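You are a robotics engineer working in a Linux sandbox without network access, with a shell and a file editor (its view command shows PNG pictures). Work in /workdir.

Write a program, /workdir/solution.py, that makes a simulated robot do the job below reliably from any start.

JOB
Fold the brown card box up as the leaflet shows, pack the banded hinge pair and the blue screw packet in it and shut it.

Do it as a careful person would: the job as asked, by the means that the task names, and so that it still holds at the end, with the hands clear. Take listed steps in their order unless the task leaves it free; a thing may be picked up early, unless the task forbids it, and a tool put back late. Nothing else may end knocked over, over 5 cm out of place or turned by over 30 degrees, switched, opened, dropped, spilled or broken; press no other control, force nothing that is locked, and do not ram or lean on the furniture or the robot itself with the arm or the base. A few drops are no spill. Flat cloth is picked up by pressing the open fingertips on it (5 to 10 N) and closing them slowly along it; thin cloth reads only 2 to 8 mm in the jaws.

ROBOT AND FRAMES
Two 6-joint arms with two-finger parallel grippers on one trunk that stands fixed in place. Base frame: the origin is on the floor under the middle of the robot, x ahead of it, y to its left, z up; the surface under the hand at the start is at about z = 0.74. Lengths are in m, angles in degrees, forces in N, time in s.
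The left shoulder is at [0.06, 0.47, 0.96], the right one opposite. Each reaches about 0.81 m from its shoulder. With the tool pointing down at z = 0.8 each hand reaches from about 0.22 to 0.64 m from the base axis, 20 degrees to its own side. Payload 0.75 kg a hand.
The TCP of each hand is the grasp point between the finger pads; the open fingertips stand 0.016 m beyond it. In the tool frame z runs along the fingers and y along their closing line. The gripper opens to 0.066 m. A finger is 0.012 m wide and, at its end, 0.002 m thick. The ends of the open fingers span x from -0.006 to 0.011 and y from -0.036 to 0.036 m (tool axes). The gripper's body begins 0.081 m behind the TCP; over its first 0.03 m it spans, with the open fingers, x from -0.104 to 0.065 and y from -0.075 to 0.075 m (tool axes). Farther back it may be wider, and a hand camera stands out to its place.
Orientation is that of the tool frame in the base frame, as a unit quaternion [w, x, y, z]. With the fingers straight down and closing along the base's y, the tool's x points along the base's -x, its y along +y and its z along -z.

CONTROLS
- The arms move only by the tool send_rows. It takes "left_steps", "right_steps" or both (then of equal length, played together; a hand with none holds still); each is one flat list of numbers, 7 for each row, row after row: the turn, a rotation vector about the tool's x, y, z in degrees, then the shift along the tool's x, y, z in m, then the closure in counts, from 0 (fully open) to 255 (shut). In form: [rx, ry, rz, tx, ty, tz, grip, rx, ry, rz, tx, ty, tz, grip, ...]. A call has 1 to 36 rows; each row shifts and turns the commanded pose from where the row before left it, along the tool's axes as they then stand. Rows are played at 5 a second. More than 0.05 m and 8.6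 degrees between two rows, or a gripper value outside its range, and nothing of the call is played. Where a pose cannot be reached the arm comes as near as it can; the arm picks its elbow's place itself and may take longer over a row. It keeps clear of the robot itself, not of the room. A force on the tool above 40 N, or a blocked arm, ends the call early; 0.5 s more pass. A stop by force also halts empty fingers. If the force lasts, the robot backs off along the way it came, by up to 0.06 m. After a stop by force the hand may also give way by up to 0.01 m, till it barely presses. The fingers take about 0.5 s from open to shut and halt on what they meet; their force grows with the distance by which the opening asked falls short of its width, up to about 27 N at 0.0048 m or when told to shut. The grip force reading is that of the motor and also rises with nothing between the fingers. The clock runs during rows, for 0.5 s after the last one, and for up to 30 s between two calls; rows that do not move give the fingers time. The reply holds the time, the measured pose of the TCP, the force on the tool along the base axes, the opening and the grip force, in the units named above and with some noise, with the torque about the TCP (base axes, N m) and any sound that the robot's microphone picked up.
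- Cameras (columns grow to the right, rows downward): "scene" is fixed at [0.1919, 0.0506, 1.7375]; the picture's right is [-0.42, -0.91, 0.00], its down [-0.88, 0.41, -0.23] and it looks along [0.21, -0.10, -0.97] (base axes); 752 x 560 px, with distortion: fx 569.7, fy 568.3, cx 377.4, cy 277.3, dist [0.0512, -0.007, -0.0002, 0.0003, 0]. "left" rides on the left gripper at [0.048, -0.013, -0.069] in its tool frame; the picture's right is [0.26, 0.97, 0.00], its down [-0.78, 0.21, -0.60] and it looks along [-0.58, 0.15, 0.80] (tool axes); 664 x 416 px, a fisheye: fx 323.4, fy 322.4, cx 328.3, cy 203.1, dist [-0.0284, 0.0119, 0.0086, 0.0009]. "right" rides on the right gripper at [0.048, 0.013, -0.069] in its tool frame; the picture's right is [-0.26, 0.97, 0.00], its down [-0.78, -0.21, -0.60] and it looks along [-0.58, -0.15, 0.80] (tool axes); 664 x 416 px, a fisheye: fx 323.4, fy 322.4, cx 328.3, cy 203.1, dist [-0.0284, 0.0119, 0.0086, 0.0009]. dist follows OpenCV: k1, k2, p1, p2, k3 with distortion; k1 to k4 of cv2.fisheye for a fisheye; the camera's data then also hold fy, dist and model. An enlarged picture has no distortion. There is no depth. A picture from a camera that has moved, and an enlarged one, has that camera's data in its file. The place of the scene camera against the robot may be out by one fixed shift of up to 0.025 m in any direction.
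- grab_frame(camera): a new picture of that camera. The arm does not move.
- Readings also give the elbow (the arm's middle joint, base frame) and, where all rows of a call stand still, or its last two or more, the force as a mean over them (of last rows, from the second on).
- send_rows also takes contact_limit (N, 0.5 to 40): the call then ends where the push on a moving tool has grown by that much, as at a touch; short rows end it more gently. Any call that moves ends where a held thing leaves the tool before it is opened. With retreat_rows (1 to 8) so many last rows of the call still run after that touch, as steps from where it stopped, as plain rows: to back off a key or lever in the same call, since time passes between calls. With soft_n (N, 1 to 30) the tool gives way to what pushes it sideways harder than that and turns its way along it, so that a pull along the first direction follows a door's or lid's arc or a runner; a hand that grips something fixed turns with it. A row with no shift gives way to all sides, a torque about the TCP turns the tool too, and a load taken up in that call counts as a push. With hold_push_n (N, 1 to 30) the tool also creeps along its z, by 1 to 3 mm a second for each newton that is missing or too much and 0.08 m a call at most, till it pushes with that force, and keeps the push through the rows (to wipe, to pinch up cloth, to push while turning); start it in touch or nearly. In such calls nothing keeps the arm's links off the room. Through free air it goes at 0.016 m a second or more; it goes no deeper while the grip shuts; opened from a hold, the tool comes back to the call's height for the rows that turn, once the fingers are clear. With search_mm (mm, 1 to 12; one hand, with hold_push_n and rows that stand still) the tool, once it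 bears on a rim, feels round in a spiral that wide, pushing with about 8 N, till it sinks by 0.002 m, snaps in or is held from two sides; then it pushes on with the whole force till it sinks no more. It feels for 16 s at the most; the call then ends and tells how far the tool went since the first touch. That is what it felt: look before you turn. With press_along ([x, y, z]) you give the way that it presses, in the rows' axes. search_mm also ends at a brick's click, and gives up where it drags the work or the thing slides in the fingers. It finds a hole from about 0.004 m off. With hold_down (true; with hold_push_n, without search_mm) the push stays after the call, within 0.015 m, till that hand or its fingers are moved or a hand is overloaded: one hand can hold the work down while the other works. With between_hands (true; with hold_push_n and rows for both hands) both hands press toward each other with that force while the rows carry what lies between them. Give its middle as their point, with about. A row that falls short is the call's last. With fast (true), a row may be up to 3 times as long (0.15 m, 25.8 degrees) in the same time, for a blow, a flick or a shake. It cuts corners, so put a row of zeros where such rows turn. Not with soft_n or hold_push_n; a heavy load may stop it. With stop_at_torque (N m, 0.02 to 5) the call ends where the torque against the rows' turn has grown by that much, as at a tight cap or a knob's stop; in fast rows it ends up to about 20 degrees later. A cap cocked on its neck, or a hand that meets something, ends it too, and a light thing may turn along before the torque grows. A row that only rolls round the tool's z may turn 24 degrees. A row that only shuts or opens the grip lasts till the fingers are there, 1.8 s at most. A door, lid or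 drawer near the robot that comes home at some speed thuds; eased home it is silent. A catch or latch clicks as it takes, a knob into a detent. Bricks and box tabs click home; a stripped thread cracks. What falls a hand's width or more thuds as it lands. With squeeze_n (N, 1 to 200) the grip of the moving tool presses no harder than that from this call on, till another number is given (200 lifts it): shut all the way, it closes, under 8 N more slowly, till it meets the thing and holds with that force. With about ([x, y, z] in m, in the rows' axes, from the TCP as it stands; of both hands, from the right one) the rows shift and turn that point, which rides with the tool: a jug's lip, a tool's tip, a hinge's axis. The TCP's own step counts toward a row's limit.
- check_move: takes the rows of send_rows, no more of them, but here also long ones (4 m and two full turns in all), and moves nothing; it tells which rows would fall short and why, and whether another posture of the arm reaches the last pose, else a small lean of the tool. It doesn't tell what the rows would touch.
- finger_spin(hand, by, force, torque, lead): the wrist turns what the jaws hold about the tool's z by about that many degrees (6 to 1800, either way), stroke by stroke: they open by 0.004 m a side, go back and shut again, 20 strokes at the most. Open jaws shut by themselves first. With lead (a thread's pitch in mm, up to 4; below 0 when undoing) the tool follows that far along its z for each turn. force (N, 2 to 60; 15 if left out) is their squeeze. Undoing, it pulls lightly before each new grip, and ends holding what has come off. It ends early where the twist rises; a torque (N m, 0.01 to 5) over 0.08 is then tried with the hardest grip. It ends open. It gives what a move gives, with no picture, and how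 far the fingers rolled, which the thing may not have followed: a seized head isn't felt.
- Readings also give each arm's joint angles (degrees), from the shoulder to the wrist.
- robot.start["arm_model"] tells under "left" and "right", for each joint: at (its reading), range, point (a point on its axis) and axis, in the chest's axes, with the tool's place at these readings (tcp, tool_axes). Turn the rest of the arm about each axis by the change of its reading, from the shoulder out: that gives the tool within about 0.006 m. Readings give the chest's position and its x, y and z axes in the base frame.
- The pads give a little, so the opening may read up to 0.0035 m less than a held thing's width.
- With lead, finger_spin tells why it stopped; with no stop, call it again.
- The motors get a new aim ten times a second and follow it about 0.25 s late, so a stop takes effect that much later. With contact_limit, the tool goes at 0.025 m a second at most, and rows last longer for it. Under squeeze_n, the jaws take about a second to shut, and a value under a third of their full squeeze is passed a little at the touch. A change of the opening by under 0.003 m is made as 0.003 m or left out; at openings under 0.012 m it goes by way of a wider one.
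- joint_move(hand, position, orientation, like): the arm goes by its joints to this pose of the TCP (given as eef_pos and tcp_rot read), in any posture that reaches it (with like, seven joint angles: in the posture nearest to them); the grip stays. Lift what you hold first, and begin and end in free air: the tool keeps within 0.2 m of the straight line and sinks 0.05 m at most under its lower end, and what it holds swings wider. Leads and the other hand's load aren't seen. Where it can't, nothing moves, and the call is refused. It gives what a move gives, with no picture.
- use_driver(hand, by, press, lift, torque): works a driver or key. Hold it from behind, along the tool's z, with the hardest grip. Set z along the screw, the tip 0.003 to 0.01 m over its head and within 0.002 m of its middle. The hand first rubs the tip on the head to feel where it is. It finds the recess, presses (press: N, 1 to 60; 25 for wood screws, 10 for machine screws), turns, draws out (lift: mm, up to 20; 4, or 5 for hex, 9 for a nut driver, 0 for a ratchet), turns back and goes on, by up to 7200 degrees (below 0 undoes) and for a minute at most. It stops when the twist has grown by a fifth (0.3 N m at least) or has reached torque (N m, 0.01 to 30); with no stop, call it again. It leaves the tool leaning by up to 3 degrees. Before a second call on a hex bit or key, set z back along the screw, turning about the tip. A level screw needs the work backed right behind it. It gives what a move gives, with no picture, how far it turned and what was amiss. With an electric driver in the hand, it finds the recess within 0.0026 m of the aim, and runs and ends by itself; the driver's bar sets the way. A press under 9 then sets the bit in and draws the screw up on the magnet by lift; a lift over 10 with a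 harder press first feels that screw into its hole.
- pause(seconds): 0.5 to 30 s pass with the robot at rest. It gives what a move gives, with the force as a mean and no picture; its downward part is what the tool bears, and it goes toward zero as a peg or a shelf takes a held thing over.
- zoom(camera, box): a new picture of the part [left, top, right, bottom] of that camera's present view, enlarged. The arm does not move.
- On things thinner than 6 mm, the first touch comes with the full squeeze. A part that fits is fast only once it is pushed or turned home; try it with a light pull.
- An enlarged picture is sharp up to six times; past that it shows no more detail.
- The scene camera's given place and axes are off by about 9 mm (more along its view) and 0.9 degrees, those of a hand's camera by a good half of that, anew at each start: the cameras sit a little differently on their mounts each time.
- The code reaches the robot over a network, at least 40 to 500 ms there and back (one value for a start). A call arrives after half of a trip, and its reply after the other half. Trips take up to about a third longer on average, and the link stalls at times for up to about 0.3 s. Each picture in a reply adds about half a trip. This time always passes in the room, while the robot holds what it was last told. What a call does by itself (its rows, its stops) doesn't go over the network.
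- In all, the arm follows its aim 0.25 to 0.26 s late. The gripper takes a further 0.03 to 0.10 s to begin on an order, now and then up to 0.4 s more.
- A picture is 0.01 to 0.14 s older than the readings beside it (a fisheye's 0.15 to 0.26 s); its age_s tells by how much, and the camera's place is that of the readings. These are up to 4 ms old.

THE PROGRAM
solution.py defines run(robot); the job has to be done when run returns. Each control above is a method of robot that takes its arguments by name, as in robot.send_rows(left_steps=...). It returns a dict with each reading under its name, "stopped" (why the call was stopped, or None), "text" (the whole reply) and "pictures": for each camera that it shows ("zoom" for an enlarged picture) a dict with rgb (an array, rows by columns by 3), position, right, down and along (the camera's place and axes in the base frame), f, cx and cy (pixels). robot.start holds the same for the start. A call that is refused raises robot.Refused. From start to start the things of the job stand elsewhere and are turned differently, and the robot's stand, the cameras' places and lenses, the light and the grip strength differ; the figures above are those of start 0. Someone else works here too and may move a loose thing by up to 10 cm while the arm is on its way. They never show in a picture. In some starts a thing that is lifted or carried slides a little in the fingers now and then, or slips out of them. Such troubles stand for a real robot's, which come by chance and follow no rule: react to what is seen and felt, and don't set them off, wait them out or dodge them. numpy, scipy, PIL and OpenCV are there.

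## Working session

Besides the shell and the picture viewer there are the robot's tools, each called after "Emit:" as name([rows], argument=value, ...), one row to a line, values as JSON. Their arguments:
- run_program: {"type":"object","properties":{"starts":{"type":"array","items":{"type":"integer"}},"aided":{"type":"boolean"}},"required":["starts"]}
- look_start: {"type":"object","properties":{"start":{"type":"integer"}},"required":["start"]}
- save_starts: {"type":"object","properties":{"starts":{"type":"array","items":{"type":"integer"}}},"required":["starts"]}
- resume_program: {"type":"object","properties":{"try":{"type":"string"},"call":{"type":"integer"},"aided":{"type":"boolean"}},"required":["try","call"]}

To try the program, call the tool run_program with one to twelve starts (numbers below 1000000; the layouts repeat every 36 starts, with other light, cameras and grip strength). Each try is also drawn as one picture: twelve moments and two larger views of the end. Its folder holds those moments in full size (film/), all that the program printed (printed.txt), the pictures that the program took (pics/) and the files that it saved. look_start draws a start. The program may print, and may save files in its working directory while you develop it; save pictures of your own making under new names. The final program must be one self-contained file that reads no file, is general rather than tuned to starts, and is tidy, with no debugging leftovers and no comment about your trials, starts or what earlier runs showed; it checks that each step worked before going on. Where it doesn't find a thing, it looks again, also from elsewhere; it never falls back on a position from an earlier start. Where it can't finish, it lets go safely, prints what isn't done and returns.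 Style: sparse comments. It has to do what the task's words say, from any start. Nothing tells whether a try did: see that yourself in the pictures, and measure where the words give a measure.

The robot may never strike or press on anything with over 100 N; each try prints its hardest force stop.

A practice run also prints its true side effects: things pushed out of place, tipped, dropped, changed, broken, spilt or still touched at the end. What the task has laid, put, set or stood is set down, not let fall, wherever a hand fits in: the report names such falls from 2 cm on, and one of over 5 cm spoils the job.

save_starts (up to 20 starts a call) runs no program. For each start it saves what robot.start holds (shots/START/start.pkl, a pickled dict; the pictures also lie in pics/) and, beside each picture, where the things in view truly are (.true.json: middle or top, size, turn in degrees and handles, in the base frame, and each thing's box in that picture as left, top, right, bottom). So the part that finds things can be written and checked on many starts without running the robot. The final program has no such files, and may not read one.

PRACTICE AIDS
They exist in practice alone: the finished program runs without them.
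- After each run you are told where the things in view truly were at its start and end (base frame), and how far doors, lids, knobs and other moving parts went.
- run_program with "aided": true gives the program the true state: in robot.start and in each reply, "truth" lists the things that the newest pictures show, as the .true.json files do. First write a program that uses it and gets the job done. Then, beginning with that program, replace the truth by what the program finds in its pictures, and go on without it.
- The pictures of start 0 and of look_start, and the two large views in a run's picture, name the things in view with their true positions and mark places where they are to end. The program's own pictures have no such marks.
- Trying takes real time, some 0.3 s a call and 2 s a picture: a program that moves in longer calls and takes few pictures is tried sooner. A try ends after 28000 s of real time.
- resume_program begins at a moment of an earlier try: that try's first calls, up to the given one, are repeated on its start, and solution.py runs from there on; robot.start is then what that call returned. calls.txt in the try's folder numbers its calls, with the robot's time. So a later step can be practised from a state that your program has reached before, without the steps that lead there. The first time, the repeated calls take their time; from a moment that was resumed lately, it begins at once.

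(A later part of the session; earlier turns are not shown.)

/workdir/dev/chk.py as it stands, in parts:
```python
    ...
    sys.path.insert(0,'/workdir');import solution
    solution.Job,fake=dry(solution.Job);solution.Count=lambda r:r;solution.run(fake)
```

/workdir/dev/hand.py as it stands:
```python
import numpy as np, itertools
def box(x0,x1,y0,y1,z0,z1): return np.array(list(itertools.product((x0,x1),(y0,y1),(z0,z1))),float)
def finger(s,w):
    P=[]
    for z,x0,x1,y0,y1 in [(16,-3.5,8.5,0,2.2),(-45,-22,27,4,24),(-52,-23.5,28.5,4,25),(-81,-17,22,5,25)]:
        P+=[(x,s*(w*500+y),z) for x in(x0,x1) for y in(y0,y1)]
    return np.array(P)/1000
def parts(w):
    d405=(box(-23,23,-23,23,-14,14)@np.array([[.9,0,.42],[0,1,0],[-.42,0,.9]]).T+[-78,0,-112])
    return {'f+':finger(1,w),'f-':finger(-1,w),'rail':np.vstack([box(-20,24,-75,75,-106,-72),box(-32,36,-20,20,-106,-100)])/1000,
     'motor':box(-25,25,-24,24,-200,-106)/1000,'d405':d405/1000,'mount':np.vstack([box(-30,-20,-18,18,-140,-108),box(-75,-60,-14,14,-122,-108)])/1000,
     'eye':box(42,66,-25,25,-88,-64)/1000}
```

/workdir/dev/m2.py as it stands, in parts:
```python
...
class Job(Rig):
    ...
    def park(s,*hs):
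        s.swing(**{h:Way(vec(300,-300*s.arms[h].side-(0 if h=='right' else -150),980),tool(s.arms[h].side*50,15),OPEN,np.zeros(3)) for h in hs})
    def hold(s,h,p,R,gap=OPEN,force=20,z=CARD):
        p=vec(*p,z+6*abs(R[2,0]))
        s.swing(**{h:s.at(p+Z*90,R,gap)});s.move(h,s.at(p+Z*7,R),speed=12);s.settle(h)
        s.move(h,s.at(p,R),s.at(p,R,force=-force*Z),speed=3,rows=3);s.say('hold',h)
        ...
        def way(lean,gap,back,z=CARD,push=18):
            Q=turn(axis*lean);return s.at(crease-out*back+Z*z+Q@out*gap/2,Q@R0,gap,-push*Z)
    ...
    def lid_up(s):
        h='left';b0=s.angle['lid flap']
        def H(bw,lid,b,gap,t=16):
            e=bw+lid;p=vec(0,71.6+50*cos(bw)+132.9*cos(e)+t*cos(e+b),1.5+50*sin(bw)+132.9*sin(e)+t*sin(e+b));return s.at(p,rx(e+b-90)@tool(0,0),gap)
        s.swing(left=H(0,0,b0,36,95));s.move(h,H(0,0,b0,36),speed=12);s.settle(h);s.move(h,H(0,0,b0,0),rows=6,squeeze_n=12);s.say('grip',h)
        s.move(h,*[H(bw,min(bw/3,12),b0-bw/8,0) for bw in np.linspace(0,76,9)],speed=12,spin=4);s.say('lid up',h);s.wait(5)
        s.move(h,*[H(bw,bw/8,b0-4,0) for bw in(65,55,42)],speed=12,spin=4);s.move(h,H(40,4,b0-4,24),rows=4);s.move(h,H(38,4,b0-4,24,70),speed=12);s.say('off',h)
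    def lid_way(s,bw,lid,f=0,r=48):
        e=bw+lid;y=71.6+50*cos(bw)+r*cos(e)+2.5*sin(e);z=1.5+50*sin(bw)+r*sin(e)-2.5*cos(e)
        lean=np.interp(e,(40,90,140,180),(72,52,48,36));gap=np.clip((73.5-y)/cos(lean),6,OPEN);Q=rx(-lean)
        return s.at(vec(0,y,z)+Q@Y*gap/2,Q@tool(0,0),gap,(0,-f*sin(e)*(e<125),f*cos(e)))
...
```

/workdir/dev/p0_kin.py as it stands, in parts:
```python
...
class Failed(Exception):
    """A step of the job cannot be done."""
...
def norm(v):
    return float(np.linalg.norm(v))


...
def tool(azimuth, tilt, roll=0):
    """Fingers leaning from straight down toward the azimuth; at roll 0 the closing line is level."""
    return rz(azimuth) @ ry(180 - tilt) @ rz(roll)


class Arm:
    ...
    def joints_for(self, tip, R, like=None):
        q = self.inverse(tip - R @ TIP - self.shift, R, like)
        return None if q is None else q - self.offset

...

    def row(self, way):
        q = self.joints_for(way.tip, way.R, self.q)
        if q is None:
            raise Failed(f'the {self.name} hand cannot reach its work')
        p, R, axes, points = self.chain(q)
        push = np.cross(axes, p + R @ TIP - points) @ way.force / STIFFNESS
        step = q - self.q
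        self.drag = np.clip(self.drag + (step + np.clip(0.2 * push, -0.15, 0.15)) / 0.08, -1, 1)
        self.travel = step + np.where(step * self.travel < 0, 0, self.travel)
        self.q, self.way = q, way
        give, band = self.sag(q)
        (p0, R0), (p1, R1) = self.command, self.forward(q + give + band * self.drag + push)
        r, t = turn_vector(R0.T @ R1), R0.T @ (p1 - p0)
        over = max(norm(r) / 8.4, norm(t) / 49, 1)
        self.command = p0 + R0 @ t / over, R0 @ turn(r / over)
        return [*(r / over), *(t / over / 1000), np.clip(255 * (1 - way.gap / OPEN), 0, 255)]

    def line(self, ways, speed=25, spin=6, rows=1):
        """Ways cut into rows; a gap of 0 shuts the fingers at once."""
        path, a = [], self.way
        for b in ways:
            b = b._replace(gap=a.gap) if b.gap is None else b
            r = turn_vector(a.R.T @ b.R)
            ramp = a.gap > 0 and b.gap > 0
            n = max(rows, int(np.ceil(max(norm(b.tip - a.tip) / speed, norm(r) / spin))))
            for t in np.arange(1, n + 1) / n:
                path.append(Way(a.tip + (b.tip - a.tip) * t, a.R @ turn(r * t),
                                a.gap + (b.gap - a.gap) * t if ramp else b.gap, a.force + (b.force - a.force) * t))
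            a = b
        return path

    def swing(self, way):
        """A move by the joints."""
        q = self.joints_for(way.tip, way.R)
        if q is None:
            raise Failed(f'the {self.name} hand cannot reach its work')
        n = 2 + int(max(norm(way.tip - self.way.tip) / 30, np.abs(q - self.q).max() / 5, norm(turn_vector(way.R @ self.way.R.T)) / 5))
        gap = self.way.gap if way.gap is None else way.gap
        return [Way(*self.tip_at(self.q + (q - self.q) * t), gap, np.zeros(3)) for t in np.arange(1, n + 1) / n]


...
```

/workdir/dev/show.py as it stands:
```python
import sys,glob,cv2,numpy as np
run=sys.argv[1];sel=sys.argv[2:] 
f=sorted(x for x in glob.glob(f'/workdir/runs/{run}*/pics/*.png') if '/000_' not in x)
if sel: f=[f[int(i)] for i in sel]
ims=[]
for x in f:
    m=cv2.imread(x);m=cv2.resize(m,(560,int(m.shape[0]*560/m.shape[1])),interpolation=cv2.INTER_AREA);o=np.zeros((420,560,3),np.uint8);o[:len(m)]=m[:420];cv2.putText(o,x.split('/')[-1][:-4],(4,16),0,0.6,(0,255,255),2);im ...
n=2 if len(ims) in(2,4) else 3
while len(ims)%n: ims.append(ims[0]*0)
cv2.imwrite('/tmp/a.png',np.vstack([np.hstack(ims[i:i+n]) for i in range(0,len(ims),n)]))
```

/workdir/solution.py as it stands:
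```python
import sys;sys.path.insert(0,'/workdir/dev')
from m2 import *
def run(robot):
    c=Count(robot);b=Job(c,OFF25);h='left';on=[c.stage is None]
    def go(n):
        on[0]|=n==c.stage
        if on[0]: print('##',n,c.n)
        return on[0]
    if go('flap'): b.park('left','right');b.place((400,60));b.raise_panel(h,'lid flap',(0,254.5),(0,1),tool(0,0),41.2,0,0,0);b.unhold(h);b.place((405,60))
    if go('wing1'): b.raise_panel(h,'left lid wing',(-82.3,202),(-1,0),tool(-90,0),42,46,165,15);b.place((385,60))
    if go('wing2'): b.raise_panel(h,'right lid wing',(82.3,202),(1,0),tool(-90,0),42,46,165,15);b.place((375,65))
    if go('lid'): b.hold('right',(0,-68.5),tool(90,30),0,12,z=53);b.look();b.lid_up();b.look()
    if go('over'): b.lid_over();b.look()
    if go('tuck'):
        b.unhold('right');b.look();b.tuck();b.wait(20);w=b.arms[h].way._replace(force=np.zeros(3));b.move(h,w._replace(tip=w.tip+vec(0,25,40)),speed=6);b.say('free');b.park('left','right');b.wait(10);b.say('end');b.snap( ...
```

```bash
cd /workdir; cat dev/base.py; cat dev/t4.py; cat dev/t5.py; python dev/lay.py
```

```text
import numpy as np, cv2, pickle, time, json
from scipy.spatial.transform import Rotation as Rot
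np.set_printoptions(precision=4,suppress=True,linewidth=220)
def rx(a): return Rot.from_euler('x',a,degrees=True).as_matrix()
def ry(a): return Rot.from_euler('y',a,degrees=True).as_matrix()
def rz(a): return Rot.from_euler('z',a,degrees=True).as_matrix()
def rv(R): return np.degrees(Rot.from_matrix(R).as_rotvec())
def er(v): return Rot.from_rotvec(np.radians(v)).as_matrix()
DOWN=np.diag([-1.,1,-1])
CT=np.array([[0,0,1.],[0,1,0],[-1,0,0]])
SG={'left':-1,'right':1}
L1=0.3059;A1=11.23;L2=0.3;L3=0.1997
def shoulder(h): return np.array([0.06,-0.47*SG[h],0.96])
def fk(h,q,full=False):
    s=SG[h];A=rz(s*q[0]);S=shoulder(h)
    E=S+A@ry(q[1]+A1)@[0,0,L1]
    F=A@ry(q[1]+q[2]-90);W=E+F[:,0]*L2
    G=F@rx(s*q[3]);H=G@ry(q[4]);R=H@rx(s*q[5])@CT
    p=W+R[:,2]*L3
    if full:
        ax=[np.array([0,0,s*1.]),A[:,1],A[:,1],s*F[:,0],G[:,1],s*H[:,0]];pt=[S,S,E,W,W,W]
        J=np.array([np.r_[np.cross(a,p-o),a] for a,o in zip(ax,pt)]).T
        return p,R,J,E,W
    return p,R
def ik(h,p,R,like=None):
    s=SG[h];w=p-R[:,2]*L3-shoulder(h)
    az=np.degrees(np.arctan2(w[1],w[0]));r=np.hypot(w[0],w[1]);d=np.hypot(r,w[2])
    if d>L1+L2: return None
    a=np.degrees(np.arccos((L1*L1+d*d-L2*L2)/(2*L1*d)));b=np.degrees(np.arccos((L1*L1+L2*L2-d*d)/(2*L1*L2)))
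    q2=np.degrees(np.arctan2(r,w[2]))-a-A1;q3=180-b+A1
    M=(rz(az)@ry(q2+q3-90)).T@R@CT.T
    q5=np.degrees(np.arccos(np.clip(M[0,0],-1,1)));q4=np.degrees(np.arctan2(M[1,0],-M[2,0]));q6=np.degrees(np.arctan2(M[0,1],M[0,2]))
    c=[np.array([s*az,q2,q3,s*q4,q5,s*q6]),np.array([s*az,q2,q3,s*((q4+360)%360-180),-q5,s*((q6+360)%360-180)])]
    return c[0] if like is None else min(c,key=lambda x:np.abs(x-like).sum())
def pose(r,h):
    q=r[h+'_tcp_rot']; return np.array(r[h+'_eef_pos']),Rot.from_quat([q[1],q[2],q[3],q[0]]).as_matrix()
def joints(r,h): return np.delete(np.array(r[h+'_joint angles']),2)
def rays(c,uv):
    uv=np.asarray(uv,float).reshape(-1,1,2);K=np.array([[c['f'],0,c['cx']],[0,c.get('fy',c['f']),c['cy']],[0,0,1]])
    if c.get('model')=='fisheye': n=cv2.fisheye.undistortPoints(uv,K,np.array(c['dist'],float))
    else: n=cv2.undistortPoints(uv,K,np.array(c.get('dist',np.zeros(5)),float))
    n=n.reshape(-1,2);return np.c_[n,np.ones(len(n))]
def camR(c):
    U,_,V=np.linalg.svd(np.array([c['right'],c['down'],c['along']]).T);return U@V
def pix(c,d):
    if c.get('model')=='fisheye':
        r=np.hypot(d[...,0],d[...,1])+1e-12;t=np.arctan2(r,d[...,2]);k=c['dist'];t2=t*t
        s=t*(1+t2*(k[0]+t2*(k[1]+t2*(k[2]+t2*k[3]))))/r;x=d[...,0]*s;y=d[...,1]*s
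    else:
        x=d[...,0]/d[...,2];y=d[...,1]/d[...,2]
        if 'dist' in c:
            k=c['dist'];r2=x*x+y*y;s=1+r2*(k[0]+r2*(k[1]+r2*k[4]))
            x,y=x*s+2*k[2]*x*y+k[3]*(r2+2*x*x),y*s+k[2]*(r2+2*y*y)+2*k[3]*x*y
    return np.stack([c['cx']+c['f']*x,c['cy']+c.get('fy',c['f'])*y],-1)
def proj(c,P): return pix(c,(np.asarray(P)-c['position'])@camR(c))
def truth(r): return {t['name'].replace('brown card box ',''):t for t in r['truth']}
PIV={'back wall':(0,71.6),'left back ear':(-112.2,68.2),'left side':(-86.5,0),'lid':(0,121.6),'left lid wing':(-82,188.4),'front wall':(0,-71.6),'right back ear':(112.2,68.2),'left front ear':(-112.2,-68.2),'right side':(86.5,0),'wall top':(0,-121.7),'inner wall':(0,-128.3),'right front ear':(112.2,-68.2),'lid flap':(0,254.5),'right lid wing':(82,188.4)}
def true_box(things,flat=True):
    T={t['name'].replace('brown card box ',''):t for t in things}
    A=[(0,0)];B=[T['brown card box']['centre'][:2]]
    for n,v in PIV.items():
        if n in T and (flat or n in('back wall','front wall','left side','right side')): A.append(v);B.append(T[n]['pivot'][:2])
    A=np.array(A)/1000;B=np.array(B);a=A-A.mean(0);b=B-B.mean(0)
    yaw=np.degrees(np.arctan2((a[:,0]*b[:,1]-a[:,1]*b[:,0]).sum(),(a*b).sum())) if len(A)>2 else T['brown card box']['yaw']
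    R=rz(yaw);return np.r_[B.mean(0)-R[:2,:2]@A.mean(0),0.74],R,yaw
class Rob:
    def __init__(s,robot):
        s.r=robot;s.last=robot.start;s.cmd={h:pose(robot.start,h) for h in SG};s.g={h:0 for h in SG};s.log=[];s.pics=[]
    def rows(s,h,path):
        p,R=s.cmd[h];out=[]
        for p1,R1,g in path:
            d=rv(R.T@R1);k=max(np.linalg.norm(d)/8.4,np.linalg.norm(p1-p)/.049,1);p1=p+(p1-p)/k;R1=R@er(d/k)
            out+=list(rv(R.T@R1))+list(R.T@(p1-p))+[g];p,R=p1,R1
        s.cmd[h]=(p,R);s.g[h]=g;return [float(x) for x in out]
    def play(s,paths,**k):
        n=max(len(v) for v in paths.values())
        for v in paths.values(): v+=[v[-1]]*(n-len(v))
        for i in range(0,n,36):
            r=s.r.send_rows(**{h+'_steps':s.rows(h,v[i:i+36]) for h,v in paths.items()},**k);s.last=r
            s.log.append(dict(cmd=dict(s.cmd),g=dict(s.g),r={a:b for a,b in r.items() if a not in('pictures','text')}))
            if 'out of reach' in r['text']: print('SHORT',r['text'][r['text'].index('out of reach')-11:][:170].split('\n')[0])
            if r['stopped']:
                print('STOP',r['stopped'])
                for h in paths: s.sync(h)
                break
        return r
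    def sync(s,h): s.cmd[h]=pose(s.last,h)
    def line(s,h,p1,R1=None,g=None,v=0.03,w=7,n=1,frm=None):
        p,R=frm or s.cmd[h];p1=np.array(p1,float);R1=R if R1 is None else R1;g=s.g[h] if g is None else g
        d=rv(R.T@R1);n=max(n,int(np.ceil(max(np.linalg.norm(p1-p)/v,np.linalg.norm(d)/w))))
        return [(p+(p1-p)*t,R@er(d*t),g) for t in np.arange(1,n+1)/n]
    def go(s,h,p1,R1=None,g=None,v=0.03,w=7,n=1,**k): return s.play({h:s.line(h,p1,R1,g,v,w,n)},**k)
    def shot(s,cam,tag=''):
        r=s.r.grab_frame(camera=cam);c=r['pictures'][cam];s.pics.append(dict(cam=cam,tag=tag,c=c,r={a:b for a,b in s.last.items() if a not in('pictures','text')},truth=r.get('truth')));return c
    def zoom(s,P,half=63,tag='',cam='scene'):
        u,v=proj(s.r.start['pictures']['scene'],P)
        r=s.r.zoom(camera=cam,box=[int(u-half),int(v-half*.745),int(u+half),int(v+half*.745)]);c=r['pictures']['zoom']
        s.pics.append(dict(cam='zoom',tag=tag,c=c,r={a:b for a,b in s.last.items() if a not in('pictures','text')},truth=r.get('truth')));return c
    def save(s): pickle.dump(dict(log=s.log,pics=s.pics,start=s.r.start),open('data.pkl','wb'))
STIFF=np.array([4.5,7,3.8,1.3,2.5,0.25])
TIP=np.array([0.0025,0,0.016])
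def droop(h,q,sg):
    p,R,J,E,W=fk(h,q,True);u=rz(SG[h]*q[0])[:,0];a,b,c=(E-shoulder(h))@u,(W-E)@u,(p-W)@u;g=a+.893*b+.281*c
    return np.array([.13,.33+1.81*g,.43,.135,.176,.14])*sg-[0,3.07*g,1.116*(b+.253*c),0,1.07*c,0]
def tool(az,tilt,roll=0):
    "fingers point toward azimuth az, tilt from the vertical; roll 0: tool y level, fisheye below"
    return rz(az)@ry(-tilt)@DOWN@rz(roll)
def grip(w): return float(np.clip(255*(1-w/0.066),0,255))
class Ctl(Rob):
    def __init__(s,robot,off,state=None):
        super().__init__(robot);s.off={h:np.array(off[h],float) for h in SG};s.sg={h:np.array([0,.225,.338,0,.353,0]) for h in SG};s.bias={h:np.zeros(6) for h in SG}
        s.q={h:ik(h,*pose(robot.start,h),joints(robot.start,h)) for h in SG};s.dz={h:np.zeros(3) for h in SG};s.at={h:s.true(h) for h in SG};s.F={h:np.zeros(3) for h in SG}
        s.cmd={h:fk(h,s.q[h]+droop(h,s.q[h],s.sg[h])) for h in SG};s.n=0
        if state: s.__dict__.update(state)
    def state(s): return {k:pickle.loads(pickle.dumps(getattr(s,k))) for k in('sg','bias','q','dz','at','F','cmd','g','off')}
    def true(s,h):
        P,R=pose(s.last,h);p,R=fk(h,ik(h,P,R,joints(s.last,h))+s.off[h]);return p+R@TIP+s.dz[h],R
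    def sync(s,h):
        s.cmd[h]=pose(s.last,h);s.q[h]=ik(h,*s.cmd[h],joints(s.last,h));s.at[h]=s.true(h);s.F[h]=np.zeros(3)
    def comp(s,h,path):
        out=[]
        for p,R,g,*F in path:
            q=ik(h,p-R@TIP-s.dz[h],R,s.q[h]+s.off[h]);assert q is not None,(h,p)
            q=q-s.off[h];d=0
            if F: d=fk(h,q,True)[2].T@np.r_[F[0],np.cross(R@TIP,F[0])]/STIFF
            s.sg[h]=np.clip(s.sg[h]+(q-s.q[h]+np.clip(d*0.2,-.15,.15))/0.08,-1,1);s.q[h]=q;s.at[h]=(p,R)
            s.F[h]=np.array(F[0],float) if F else np.zeros(3)
            out.append((*fk(h,q+droop(h,q,s.sg[h])+s.bias[h]+d),g))
        return out
    def seg(s,h,*way,v=0.025,w=6,n=1):
        out=[];frm=s.at[h];g=s.g[h];F=s.F[h]
        for x in way:
            g=x[2] if len(x)>2 and x[2] is not None else g;F1=np.array(x[3],float) if len(x)>3 else np.zeros(3)
            l=s.line(h,x[0],x[1],g,v,w,n,frm);out+=[(*a,F+(F1-F)*(i+1)/len(l)) for i,a in enumerate(l)];frm=out[-1][:2];F=F1
        return out
    def do(s,**k):
        paths={h:k.pop(h) for h in SG if h in k};return s.play({h:s.comp(h,v) for h,v in paths.items()},**k)
    def mv(s,h,*way,v=0.025,w=6,n=1,**k): return s.do(**{h:s.seg(h,*way,v=v,w=w,n=n)},**k)
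    def err(s,h): return (s.true(h)[0]-s.at[h][0])*1000
    def angles(s): return {n:t['now'] for n,t in truth(s.last).items() if abs(t.get('now',0))>0.9}
    def rep(s,tag,*hs):
        T=truth(s.last).get('brown card box',{})
        print(tag,*[f"| {h[0]} e {s.err(h).round(1)} r {rv(s.true(h)[1]@s.at[h][1].T).round(1)} F {s.last[h+'_wrist_force']} w {s.last[h+'_grip_width']*1000:.1f}/{s.last[h+'_gripper_force']}" for h in hs],s.angles(),T.get('centre'),T.get('yaw'))
OFF25={'left':[-0.84,-0.38,0.43,2.25,0.49,4.42],'right':[-0.36,0.1,-0.75,1.01,1.49,2.87]}
import sys;sys.path.insert(0,'/workdir/dev')
from boxm import *
from scipy.optimize import least_squares
from scipy.ndimage import map_coordinates
SDF=flat_sdf()
def edgepts(c):
    im=cv2.GaussianBlur(c['rgb'].astype(np.float32),(0,0),0.8);s=im.sum(2)+30;k=(im[...,0]-im[...,2])/s
    card=((k>0.11)&(s>200)).astype(np.uint8);table=((k<0.05)&(s>230)).astype(np.uint8)
    n,l,st,_=cv2.connectedComponentsWithStats(card);card=np.isin(l,[i for i in range(1,n) if st[i,4]>3000]).astype(np.uint8)
    e=(card-cv2.erode(card,np.ones((3,3),np.uint8)))&cv2.dilate(cv2.erode(table,np.ones((2,2),np.uint8)),np.ones((9,9),np.uint8))
    v,u=np.nonzero(e);return np.c_[u,v][::2]
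def fit(c,bc,bR):
    uv=edgepts(c);d=rays(c,uv);R0=bR.T@camR(c);p0=bR.T@(c['position']-bc)
    def res(x,w=0.02):
        D=d@(er(x[3:])@R0).T;p=p0+x[:3]/1000;t=(0.003-p[2])/np.minimum(D[:,2],-0.05);P=(p+D*t[:,None])*1000
        return np.r_[map_coordinates(SDF,[(P[:,1]+400)*S,(P[:,0]+350)*S],order=1,mode='nearest')/(t*np.linalg.norm(D,axis=1)/0.2),x[:3]*w,x[3:]*w*3]
    x=np.zeros(6)
    for fs,w in((8,3),(3,.5),(1,.05),(.5,.02)): s=least_squares(res,x,loss='cauchy',f_scale=fs,args=(w,),diff_step=None);x=s.x
    return bc+bR@(p0+x[:3]/1000),bR@er(x[3:])@R0,np.mean(np.abs(s.fun)<1),len(uv)
if __name__=='__main__':
    D=pickle.load(open(sys.argv[1]+'/data.pkl','rb'));bc,bR,_=true_box(D['start']['truth']);out=[]
    np.set_printoptions(precision=1)
    for p in D['pics']:
        h=p['cam']
        if h not in SG: continue
        c=p['c'];pc,Rc,q,n=fit(c,bc,bR);P,R=pose(p['r'],h);dR=Rc@camR(c).T;Pt=pc+dR@(P-c['position'])
        print(h[0],joints(p['r'],h).round(),'tcp',(Pt-P)*1000,'rot',rv(dR),'tool',R.T@(Pt-P)*1000,R.T@rv(dR),round(q,2),n);out.append((h,P,R,Pt,dR@R,q,n))
    pickle.dump(out,open(sys.argv[1]+'/fit.pkl','wb'))
import sys;sys.path.insert(0,'/workdir/dev')
from base import *
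from scipy.optimize import least_squares
np.set_printoptions(precision=2)
F=pickle.load(open(sys.argv[1]+'/fit.pkl','rb'));D=pickle.load(open(sys.argv[1]+'/data.pkl','rb'))
def grav(h,q):
    p,R,J,E,W=fk(h,q,True);S=shoulder(h);pts=[(S+E)/2,E,(E+W)/2,W,W+R[:,2]*0.085-R[:,0]*0.008];ms=[0.6,0.5,0.45,0.3,0.75];first=[2,2,3,3,6]
    o=[S,S,E,W,W,W];t=np.zeros(6)
    for P,m,k in zip(pts,ms,first):
        for j in range(k): t[j]+=J[3:,j]@np.cross(P-o[j],[0,0,-9.81*m])
    return t
for h in SG:
    f=[x for x in F if x[0]==h];Q=[ik(h,x[1],x[2]) for x in f];G=[grav(h,q) for q in Q]
    for mode in range(4):
        def res(x):
            r=[]
            for (_,P,R,Pt,Rt,_,_),q,g in zip(f,Q,G):
                p,A=fk(h,q+x[:6]+(mode>0)*x[12:18]*g+(mode>1)*x[18:24]*np.tanh(g/0.03)+(mode>2)*x[24:30]*(q-np.mean(Q,0))/100);p=p+A@x[6:9]/1000;A=A@er(x[9:12]);r+=list((p-Pt)*1000)+list(rv(A@Rt.T)*3)
            return np.r_[r,x[:6]*.1,x[6:9]*.2,x[9:12]*1.5,x[12:]*.3]
        s=least_squares(res,np.zeros(30),loss='soft_l1');r=s.fun[:len(f)*6].reshape(-1,6)
        print(h,mode,'off',s.x[:6],'cam',s.x[6:12],'sag',s.x[12:18],'play',s.x[18:24],'gain',s.x[24:],'res',r.std(0))
    print('servo error / torque')
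    for L in D['log'][3::2][:(8 if h=='left' else 0)]:
        P,R=pose(L['r'],h);q=ik(h,P,R);qc=ik(h,*L['cmd'][h]);J=fk(h,q,True)[2]
        print(qc-q,J.T@np.r_[L['r'][h+'_wrist_force'],L['r'][h+'_moment']])
```

View /workdir/runs/033_start25/film.png

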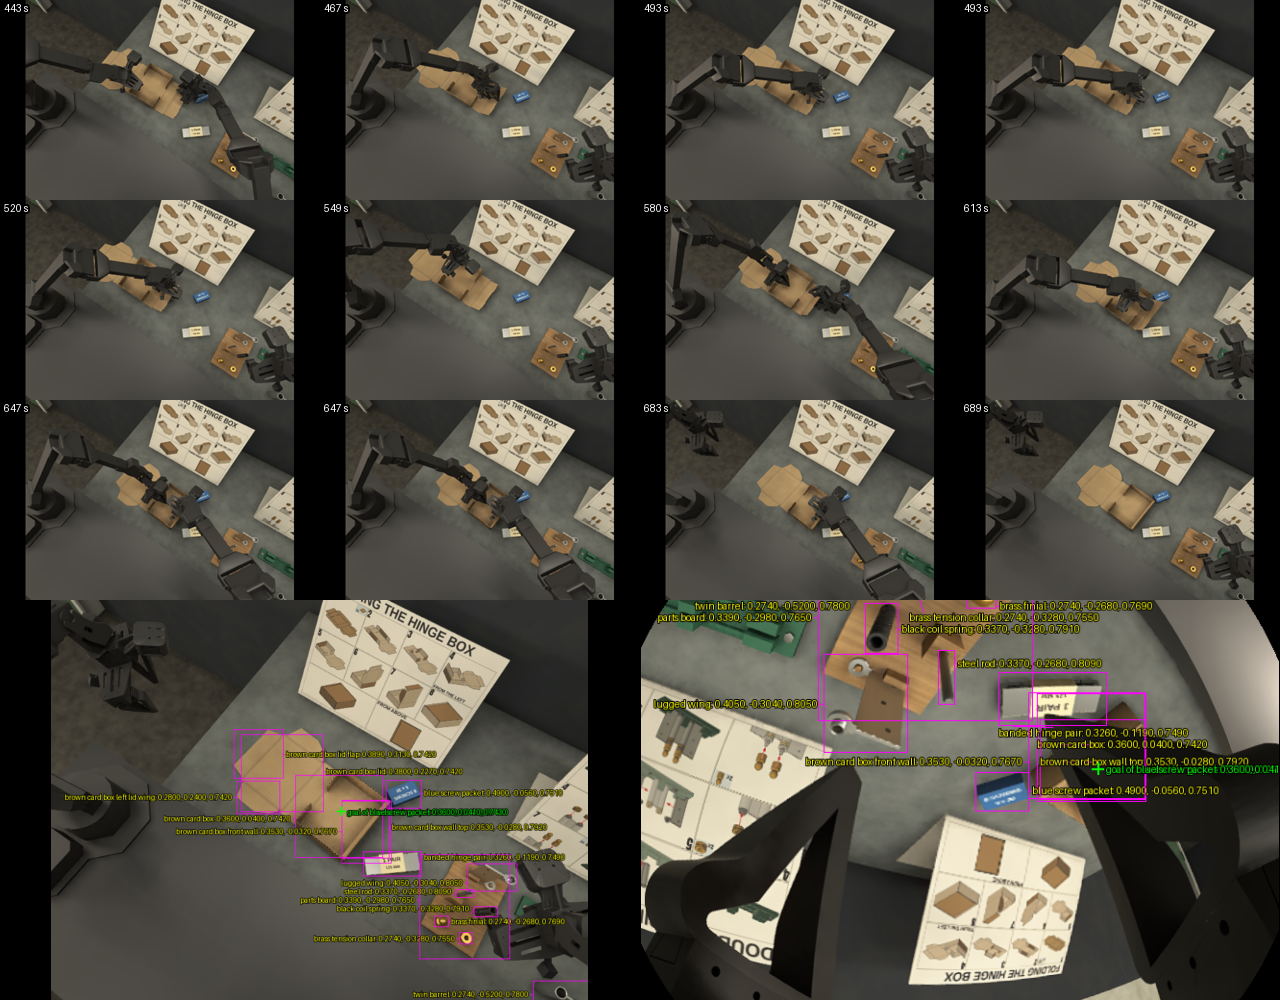

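```bash
cd /workdir; ls pics | head -30; ls runs; ls runs/001*/pics runs/002*/pics | head -60; python dev/chk.py | sed 's/ level [-0-9. ]*//g'
```

```text
003_start1
004_start1
005_start25
006_start25
007_start25
007_start8
008_start25
009_start25
010_start25
011_start14
011_start25
011_start3
012_start25
013_start25
014_start25
015_start25
016_start25
017_start25
018_start25
019_start25
020_start25
021_start25
022_start25
023_start25
024_start25
025_start25
026_start25
027_start25
028_start25
029_start25
030_start25
031_start25
032_start25
033_start25
## flap 0
level -3.4 -0.03level -2.2 -0.03level -1.0 -0.03level 0.2 -0.03level 1.4 -0.03level 2.6 -0.03## wing1 0
level -3.4 0.0level -2.2 0.0level -1.0 0.0level 0.2 0.0level 1.4 0.0level 2.6 0.0## wing2 0
level -3.4 0.0level -2.2 0.0level -1.0 0.0level 0.2 0.0level 1.4 0.0level 2.6 0.0rolled ['l jump -18']
off ['l jump -26']
rolled ['l jump -17']
off ['l jump -26']
rolled ['l jump -18']
off ['l jump -19']
off ['l jump -18']
## lid 0
hold ['hands 0d405/d405']
grip ['hands 1d405/d405']
lid up ['l limit -9', 'l reach 7', 'hands 1rail/d405']
off ['l limit -3', 'hands 1rail/d405']
## over 0
under ['l table 6rail']
wall up ['l table 11rail']
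## tuck 0ls: cannot access 'runs/001*/pics': No such file or directory
ls: cannot access 'runs/002*/pics': No such file or directory
```

```bash
cd /workdir; ls runs/003_start1/pics runs/004_start1/pics | head -50; ls src pics; ls /tmp/*.png
```

```text
runs/003_start1/pics:
000_left.json
000_left.png
000_right.json
000_right.png
000_scene.json
000_scene.png
001_zoom.json
001_zoom.png
002_zoom.json
002_zoom.png
003_zoom.json
003_zoom.png
004_zoom.json
004_zoom.png
005_zoom.json
005_zoom.png
006_zoom.json
006_zoom.png
007_zoom.json
007_zoom.png
008_zoom.json
008_zoom.png

runs/004_start1/pics:
000_left.json
000_left.png
000_right.json
000_right.png
000_scene.json
000_scene.png
023_scene.json
023_scene.png
024_zoom.json
024_zoom.png
025_left.json
025_left.png
027_scene.json
027_scene.png
028_zoom.json
028_zoom.png
029_left.json
029_left.png
031_scene.json
031_scene.png
032_zoom.json
032_zoom.png
033_left.json
033_left.png
035_scene.json
pics:

src:
/tmp/a.png
/tmp/b.png
/tmp/m0.png
/tmp/m1.png
/tmp/m2.png
/tmp/m3.png
/tmp/m4.png
/tmp/rect.png
```

```bash
cd /workdir; python dev/show.py 003
```

```text
(no output)
```

View /tmp/a.png

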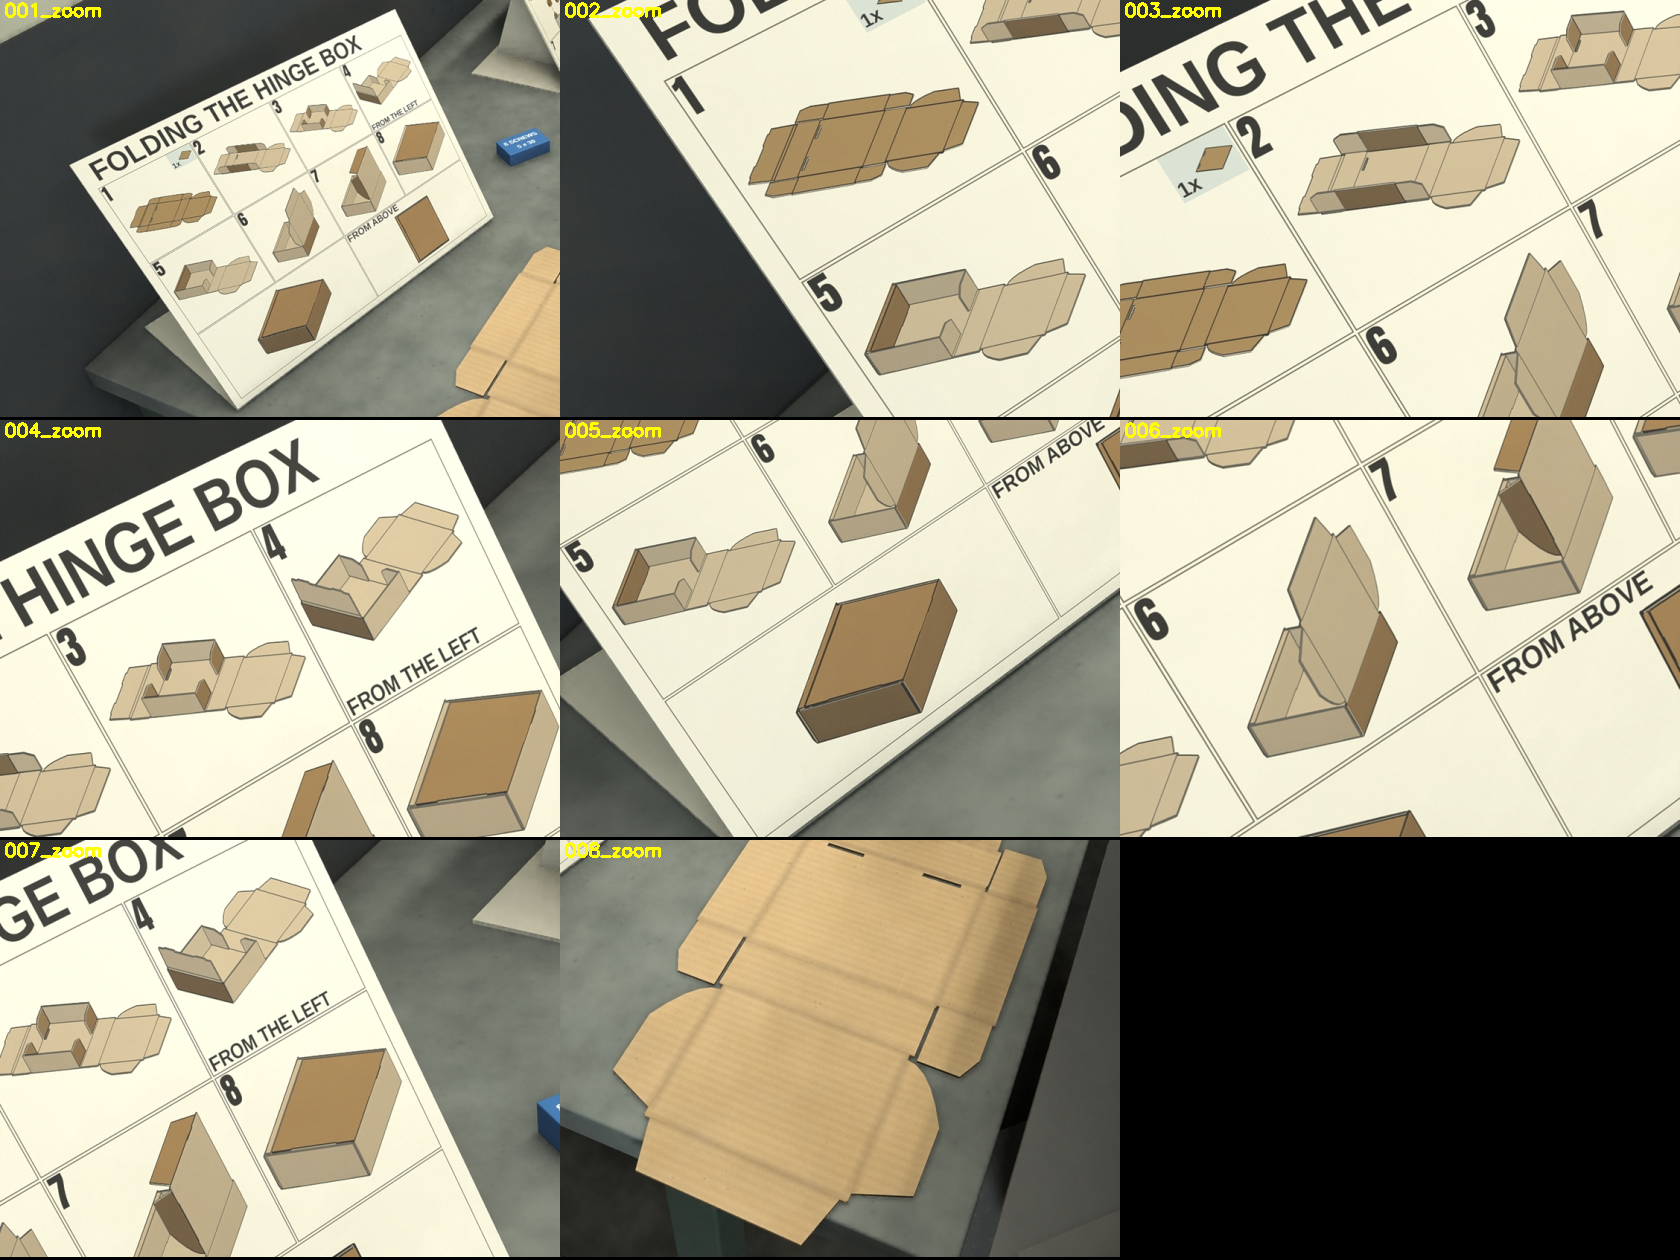

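```bash
cd /workdir; python - <<'E'
import re
p=open('dev/p0_kin.py').read()
p=p.replace("""        path, a = [], self.way
        for b in ways:""","""        path, a, q = [], self.way, self.q
        for b in ways:""")
p=p.replace("""            n = max(rows, int(np.ceil(max(norm(b.tip - a.tip) / speed, norm(r) / spin))))
""","""            before, q = q, self.solve(b, q)
            n = max(rows, int(np.ceil(max(norm(b.tip - a.tip) / speed, norm(r) / spin, np.abs(q - before).max() / 9))))
""")
p=p.replace("""    def row(self, way):
        q = self.joints_for(way.tip, way.R, self.q)
        if q is None:
            raise Failed(f'the {self.name} hand cannot reach its work')
""","""    def solve(self, way, like=None):
        q = self.joints_for(way.tip, way.R, like)
        if q is None:
            raise Failed(f'the {self.name} hand cannot reach its work')
        return q

    def row(self, way):
        q = self.solve(way, self.q)
""")
p=p.replace("""        q = self.joints_for(way.tip, way.R)
        if q is None:
            raise Failed(f'the {self.name} hand cannot reach its work')
        n = 2""","""        q = self.solve(way)
        n = 2""")
open('dev/p0_kin.py','w').write(p)
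m=open('dev/m2.py').read()
m=m.replace("[H(bw,min(bw/3,12),b0-bw/8,0) for bw in np.linspace(0,76,9)]","[H(bw,min(bw/4,6),b0-bw/4,0) for bw in np.linspace(0,76,9)]")
m=m.replace("[H(bw,bw/8,b0-4,0) for bw in(65,55,42)]","[H(bw,bw/14,b0-bw/5,0) for bw in(65,55,42)]").replace("H(40,4,b0-4,24)","H(40,2,b0-8,24)").replace("H(38,4,b0-4,24,70)","H(38,2,b0-8,24,70)")
m=m.replace("def lid_way(s,bw,lid,f=0,r=48):\n        e=bw+lid;","def lid_way(s,bw,lid,f=0):\n        e=bw+lid;r=np.interp(e,(40,90),(64,48));")
open('dev/m2.py','w').write(m)
s=open('solution.py').read()
s=s.replace("if go('lid'): b.hold('right',(0,-68.5),tool(90,30),0,12,z=53)","if go('lid'): b.park(h);b.hold('right',(0,-68.5),tool(90,40),0,12,z=53)")
open('solution.py','w').write(s)
c=open('dev/chk.py').read()
c=c.replace("    solution.Job,fake","    import m2;m2.print=lambda *a,**k:None\n    solution.Job,fake")
open('dev/chk.py','w').write(c)
E
sed -i 's/^    sys.path.insert(0,.\/workdir.);import solution$/    sys.path.insert(0,"\/workdir");import solution/' dev/chk.py; python dev/chk.py
```

```text
## flap 0
## wing1 0
## wing2 0
rolled ['l jump -18']
off ['l jump -17']
off ['l jump -17']
off ['l jump -16']
## lid 0
## over 0
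## tuck 0
```

Emit:
resume_program(try="033_start25", call=227, aided=true)

```text
start 25: the program ran to its end; ended at 1113 s after 145 calls; force stops 3, the hardest at 49 N; side effects: none; picture: runs/034_start25/film.png
truly, at the start (base frame, m): brown card box middle [0.354, 0.162, 0.741], turned 1.0 degrees; banded hinge pair middle [0.326, -0.119, 0.749], turned -51.0 degrees; brown card box inside top [0.354, 0.164, 0.743], turned 1.0 degrees; blue screw packet middle [0.49, -0.056, 0.751], turned 145.0 degrees; steel rod middle [0.337, -0.268, 0.809], turned -90.0 degrees; brown card box back wall middle [0.352, 0.259, 0.741], turned to -0.0 degrees (shut 90.0, open 0.0); brown card box inner wall middle [0.358, 0.009, 0.741], turned to -0.0 degrees (shut 90.0, open 0.0); brown card box right back ear middle [0.463, 0.261, 0.741], turned to 0.0 degrees (shut 90.0, open 0.0); brown card box right side middle [0.466, 0.164, 0.741], turned to -0.0 degrees (shut 90.0, open 0.0); brown card box wall top middle [0.357, 0.037, 0.741], turned to -0.0 degrees (shut 90.0, open 0.0); lugged wing middle [0.405, -0.304, 0.805], turned 90.0 degrees; brown card box front wall middle [0.356, 0.065, 0.741], turned to -0.0 degrees (shut 90.0, open 0.0); brown card box lid middle [0.35, 0.35, 0.741], turned to -0.0 degrees (shut 90.0, open 0.0); brass finial middle [0.274, -0.268, 0.769], turned -90.0 degrees; brown card box right lid wing middle [0.451, 0.355, 0.741], turned to 0.0 degrees (shut 90.0, open 0.0); brown card box left front ear middle [0.245, 0.062, 0.741], turned to -0.0 degrees (shut 90.0, open 0.0)
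truly, at the end (base frame, m): brown card box middle [0.37, 0.034, 0.741], turned -2.0 degrees; banded hinge pair middle [0.326, -0.119, 0.749], turned -51.0 degrees; brown card box inside top [0.37, 0.035, 0.743], turned -2.0 degrees; blue screw packet middle [0.496, -0.062, 0.751], turned 141.0 degrees; steel rod middle [0.337, -0.268, 0.809], turned -90.0 degrees; black coil spring middle [0.337, -0.328, 0.791], turned -90.0 degrees; lugged wing middle [0.405, -0.304, 0.805], turned 90.0 degrees; brass finial middle [0.274, -0.268, 0.769], turned -90.0 degrees; brass tension collar middle [0.274, -0.328, 0.755], turned -90.0 degrees; parts board middle [0.339, -0.298, 0.765], turned -90.0 degrees; twin barrel middle [0.274, -0.52, 0.78], turned -90.0 degrees; brown card box wall top middle [0.368, -0.035, 0.792], turned to 80.2 degrees (shut 90.0, open 0.0); brown card box front wall middle [0.368, -0.038, 0.767], turned to 89.5 degrees (shut 90.0, open 0.0); brown card box inner wall middle [0.368, -0.031, 0.768], turned to 98.8 degrees (shut 90.0, open 0.0); brown card box lid middle [0.373, 0.12, 0.845], turned to 53.0 degrees (shut 90.0, open 0.0); brown card box lid flap middle [0.372, 0.09, 0.925], turned to 26.7 degrees (shut 90.0, open 0.0)
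truly, parts that move: brown card box back wall turns from 90 (shut) to 0 (open) degrees: -0 at the start, -0.8 to 90.7 on the way, 63.6 at the end; brown card box inner wall turns from 90 (shut) to 0 (open) degrees: -0 at the start, -0 to 115.7 on the way, 98.8 at the end; brown card box right back ear turns from 90 (shut) to 0 (open) degrees: 0 at the start, 0 to 96.4 on the way, 89.4 at the end; brown card box right side turns from 90 (shut) to 0 (open) degrees: -0 at the start, -0 to 90 on the way, 89.7 at the end; brown card box wall top turns from 90 (shut) to 0 (open) degrees: -0 at the start, -0 to 80.2 on the way, 80.2 at the end; brown card box front wall turns from 90 (shut) to 0 (open) degrees: -0 at the start, -0 to 90.5 on the way, 89.5 at the end; brown card box lid turns from 90 (shut) to 0 (open) degrees: -0 at the start, -0.8 to 87.3 on the way, 53 at the end; brown card box right lid wing turns from 90 (shut) to 0 (open) degrees: 0 at the start, 0 to 163.1 on the way, 97.7 at the end
283 rolled |l e[-2,1,1] F[-6,3,18] w23/0 llw119 @409,61,-3.6
286 off |l e[0,0,0] F[4,-2,-2] w66/0 llw63 @414,61,-3.3
289 pressed |l e[-3,1,1] F[-1,-1,24] w25/0 llw162 @415,60,-4.4
291 off |l e[0,0,0] F[1,-1,-3] w66/0 llw98 @419,59,-4.0
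294 hold |l e[-1,0,1] F[2,-3,16] w65/0  @419,59,-4.2
296 slid |l e[12,10,1] F[8,2,18] w64/0  @394,65,-4.3
## wing2 297
 level -4 -0.6 level -3.4 -0.43 level -2.8 0.36303 pinch |l e[-3,2,0] F[14,-3,21] w42/9  @386,61,-4.4
304 rolled |l e[-8,2,0] F[6,-2,18] w39/6 rlw44 @384,61,-3.2
307 off |l e[0,0,0] F[-5,3,1] w66/0 rlw19 @384,61,-4.9
311 rolled |l e[-2,0,0] F[0,2,16] w44/1 rlw59 @376,60,-2.5 row 23 (left hand): SLIP
314 off |l e[0,0,0] F[-5,2,1] w66/0 rlw39 @375,60,-2.1
317 rolled |l e[-1,1,1] F[6,0,16] w24/0 rlw119 @375,62,-1.8
320 off |l e[0,0,0] F[-4,2,0] w66/0 rlw64 @374,62,-2.0
323 pressed |l e[-1,1,1] F[6,-3,14] w25/0 rlw163 @372,64,-1.6
325 off |l e[-1,0,-2] F[-1,0,-3] w64/0 rlw98 @374,63,-1.8
328 hold |l e[-1,-1,1] F[-3,0,17] w66/0  @375,62,-1.8
330 slid |l e[-4,-7,1] F[2,-10,14] w66/0  @375,64,-2.0
## lid 331
335 hold |r e[-4,-8,-15] F[0,0,1] w0/4  @375,68,-1.6
338 grip |l e[1,0,1] F[2,0,1] w2/8  @375,68,-1.7
339 lid up |l e[1,2,1] F[-4,7,-1] w2/14 lid12 lf46 @376,62,-0.9
343 off |l e[0,-1,1] F[-1,-1,-2] w24/0 lf56 @376,65,-1.1
## over 343
345 under |l e[0,0,0] F[0,0,-1] w6/0  @377,63,1.0 row 8 (left hand): the force on the tool passed its limit at 41 N (the readings are from after the stop); the 
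346 wall up |l e[0,0,0] F[0,0,0] w6/0  @377,63,0.7 row 5 (left hand): the force on the tool passed its limit at 49 N (the readings are from after the stop); the 
347 lid 30 |l e[0,0,0] F[-2,0,2] w16/0  @377,63,0.7 row 16 (left hand): the force on the tool passed its limit at 40 N (the readings are from after the stop); the
350 lid 45 |l e[4,9,-4] F[-2,7,4] w53/0 bw91 lbe94 lid35 lf63 rbe94 @375,61,-1.3
352 lid 54 |l e[3,9,-6] F[-3,5,3] w59/0 lbe96 lid45 rbe96 @374,58,-1.2
354 lid 62 |l e[3,7,-3] F[-1,6,4] w61/0 lid53 @374,58,-1.4
## tuck 355
359 flap (23, 85, 5) |r e[0,5,3] F[0,0,2] w0/5 lbe90 lid68 lf54 rbe94 @374,69,-0.6
361 flap (22, 103, 6) |r e[1,3,4] F[-3,-5,2] w0/4 lf70 @375,70,-0.5
363 flap (15.5, 99, 6) |r e[-2,4,4] F[-1,-2,2] w0/4 bw89 lid76 lf66 @373,70,-1.5
365 follow |l e[2,7,-4] F[-1,4,4] w62/1 lid83 lf48 @373,61,-1.1
366 off |r e[1,-1,-2] F[2,3,-2] w0/4 lf40 @371,60,-1.2
367 shut |l e[1,5,2] F[-2,6,20] w63/4 lid87 lf12 @372,58,-1.2
369 free bw64 lbe88 lid57 lf27 rbe89 @370,34,-1.8
371 end lid53 @370,34,-2.0
```

```bash
cd /workdir; head -c 2500 runs/034_start25/printed.txt; python dev/show.py 034; ls runs/034*/pics
```

```text
## flap 227
231 hold |l e[-1,-1,1] F[2,-3,18] w65/0 fw90 iw99 lbe88 lfe90 ls89 rbe92 rs90 wt80 @360,40,-6.0
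233 slid |l e[-10,-6,1] F[-5,-2,12] w66/0  @405,63,-1.6
 level -4 -0.58 level -3.4 -0.39 level -2.8 -0.3 level -2.2 0.45241 pinch |l e[-4,1,-1] F[4,4,21] w45/7  @407,68,-1.0
242 rolled |l e[-3,0,0] F[-7,7,23] w42/6 lf48 @407,68,-1.0
245 off |l e[0,0,0] F[4,-1,-2] w66/0 lf21 @408,65,-1.0
248 rolled |l e[0,4,1] F[2,4,15] w44/4 lf85 @408,62,-1.0
251 off |l e[0,0,0] F[3,-2,-2] w66/0 lf44 @409,58,-1.0
254 rolled |l e[1,1,1] F[4,-2,18] w23/0 lf119 @409,56,-0.9
257 off |l e[0,0,0] F[4,-2,-3] w66/0 lf64 @410,52,-1.0
261 hold |l e[0,-1,1] F[1,-4,16] w66/0  @410,52,-0.9
263 slid |l e[0,-3,1] F[2,-4,10] w66/0  @404,62,-0.9
## wing1 264
 level -4 -0.45 level -3.4 -0.08 level -2.8 0.56270 pinch |l e[-4,3,0] F[-4,0,17] w49/6  @402,65,-0.9
271 rolled |l e[1,2,-1] F[-12,5,24] w44/7 llw52 @404,64,-0.8
274 off |l e[0,0,0] F[3,-2,-2] w66/0 llw24 @406,63,-0.6
277 rolled |l e[-1,0,-1] F[-4,1,16] w39/0 llw96 @407,62,-2.0
280 off |l e[0,0,0] F[4,-3,-3] w66/0 llw50 @409,61,-2.4
283 rolled |l e[-2,1,1] F[-6,3,18] w23/0 llw119 @409,61,-3.6
286 off |l e[0,0,0] F[4,-2,-2] w66/0 llw63 @414,61,-3.3
289 pressed |l e[-3,1,1] F[-1,-1,24] w25/0 llw162 @415,60,-4.4
291 off |l e[0,0,0] F[1,-1,-3] w66/0 llw98 @419,59,-4.0
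294 hold |l e[-1,0,1] F[2,-3,16] w65/0  @419,59,-4.2
296 slid |l e[12,10,1] F[8,2,18] w64/0  @394,65,-4.3
## wing2 297
 level -4 -0.6 level -3.4 -0.43 level -2.8 0.36303 pinch |l e[-3,2,0] F[14,-3,21] w42/9  @386,61,-4.4
304 rolled |l e[-8,2,0] F[6,-2,18] w39/6 rlw44 @384,61,-3.2
307 off |l e[0,0,0] F[-5,3,1] w66/0 rlw19 @384,61,-4.9
311 rolled |l e[-2,0,0] F[0,2,16] w44/1 rlw59 @376,60,-2.5 row 23 (left hand): SLIP
314 off |l e[0,0,0] F[-5,2,1] w66/0 rlw39 @375,60,-2.1
317 rolled |l e[-1,1,1] F[6,0,16] w24/0 rlw119 @375,62,-1.8
320 off |l e[0,0,0] F[-4,2,0] w66/0 rlw64 @374,62,-2.0
323 pressed |l e[-1,1,1] F[6,-3,14] w25/0 rlw163 @372,64,-1.6
325 off |l e[-1,0,-2] F[-1,0,-3] w64/0 rlw98 @374,63,-1.8
328 hold |l e[-1,-1,1] F[-3,0,17] w66/0  @375,62,-1.8
330 slid |l e[-4,-7,1] F[2,-10,14] w66/0  @375,64,-2.0
## lid 331
335 hold |r e[-4,-8,-15] F[0,0,1] w0/4  @375,68,-1.6
338 grip |l e[1,0,1] F[2,0,1] w2/8  @375,68,-1.7
339 lid up |l e[1,2,1] F[-4,7,-1] w2/14 lid12 lf46 @376,62,-0.9
343 off |l e[0,-1,1] F[-1,-1,-2] w24/0 lf56 @376,65,-1.1
## over 343
345 under |l e[0,0,0] F[0,0,-1] w6/0  @377,63,1.0 row 8 (left hand): the force on the tool passed its limit at 41 N (the r278_zoom.json
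278_zoom.png
407_zoom.json
407_zoom.png
410_zoom.json
410_zoom.png
412_zoom.json
412_zoom.png
414_zoom.json
414_zoom.png
419_zoom.json
419_zoom.png
421_zoom.json
421_zoom.png
423_zoom.json
423_zoom.png
432_zoom.json
432_zoom.png
```

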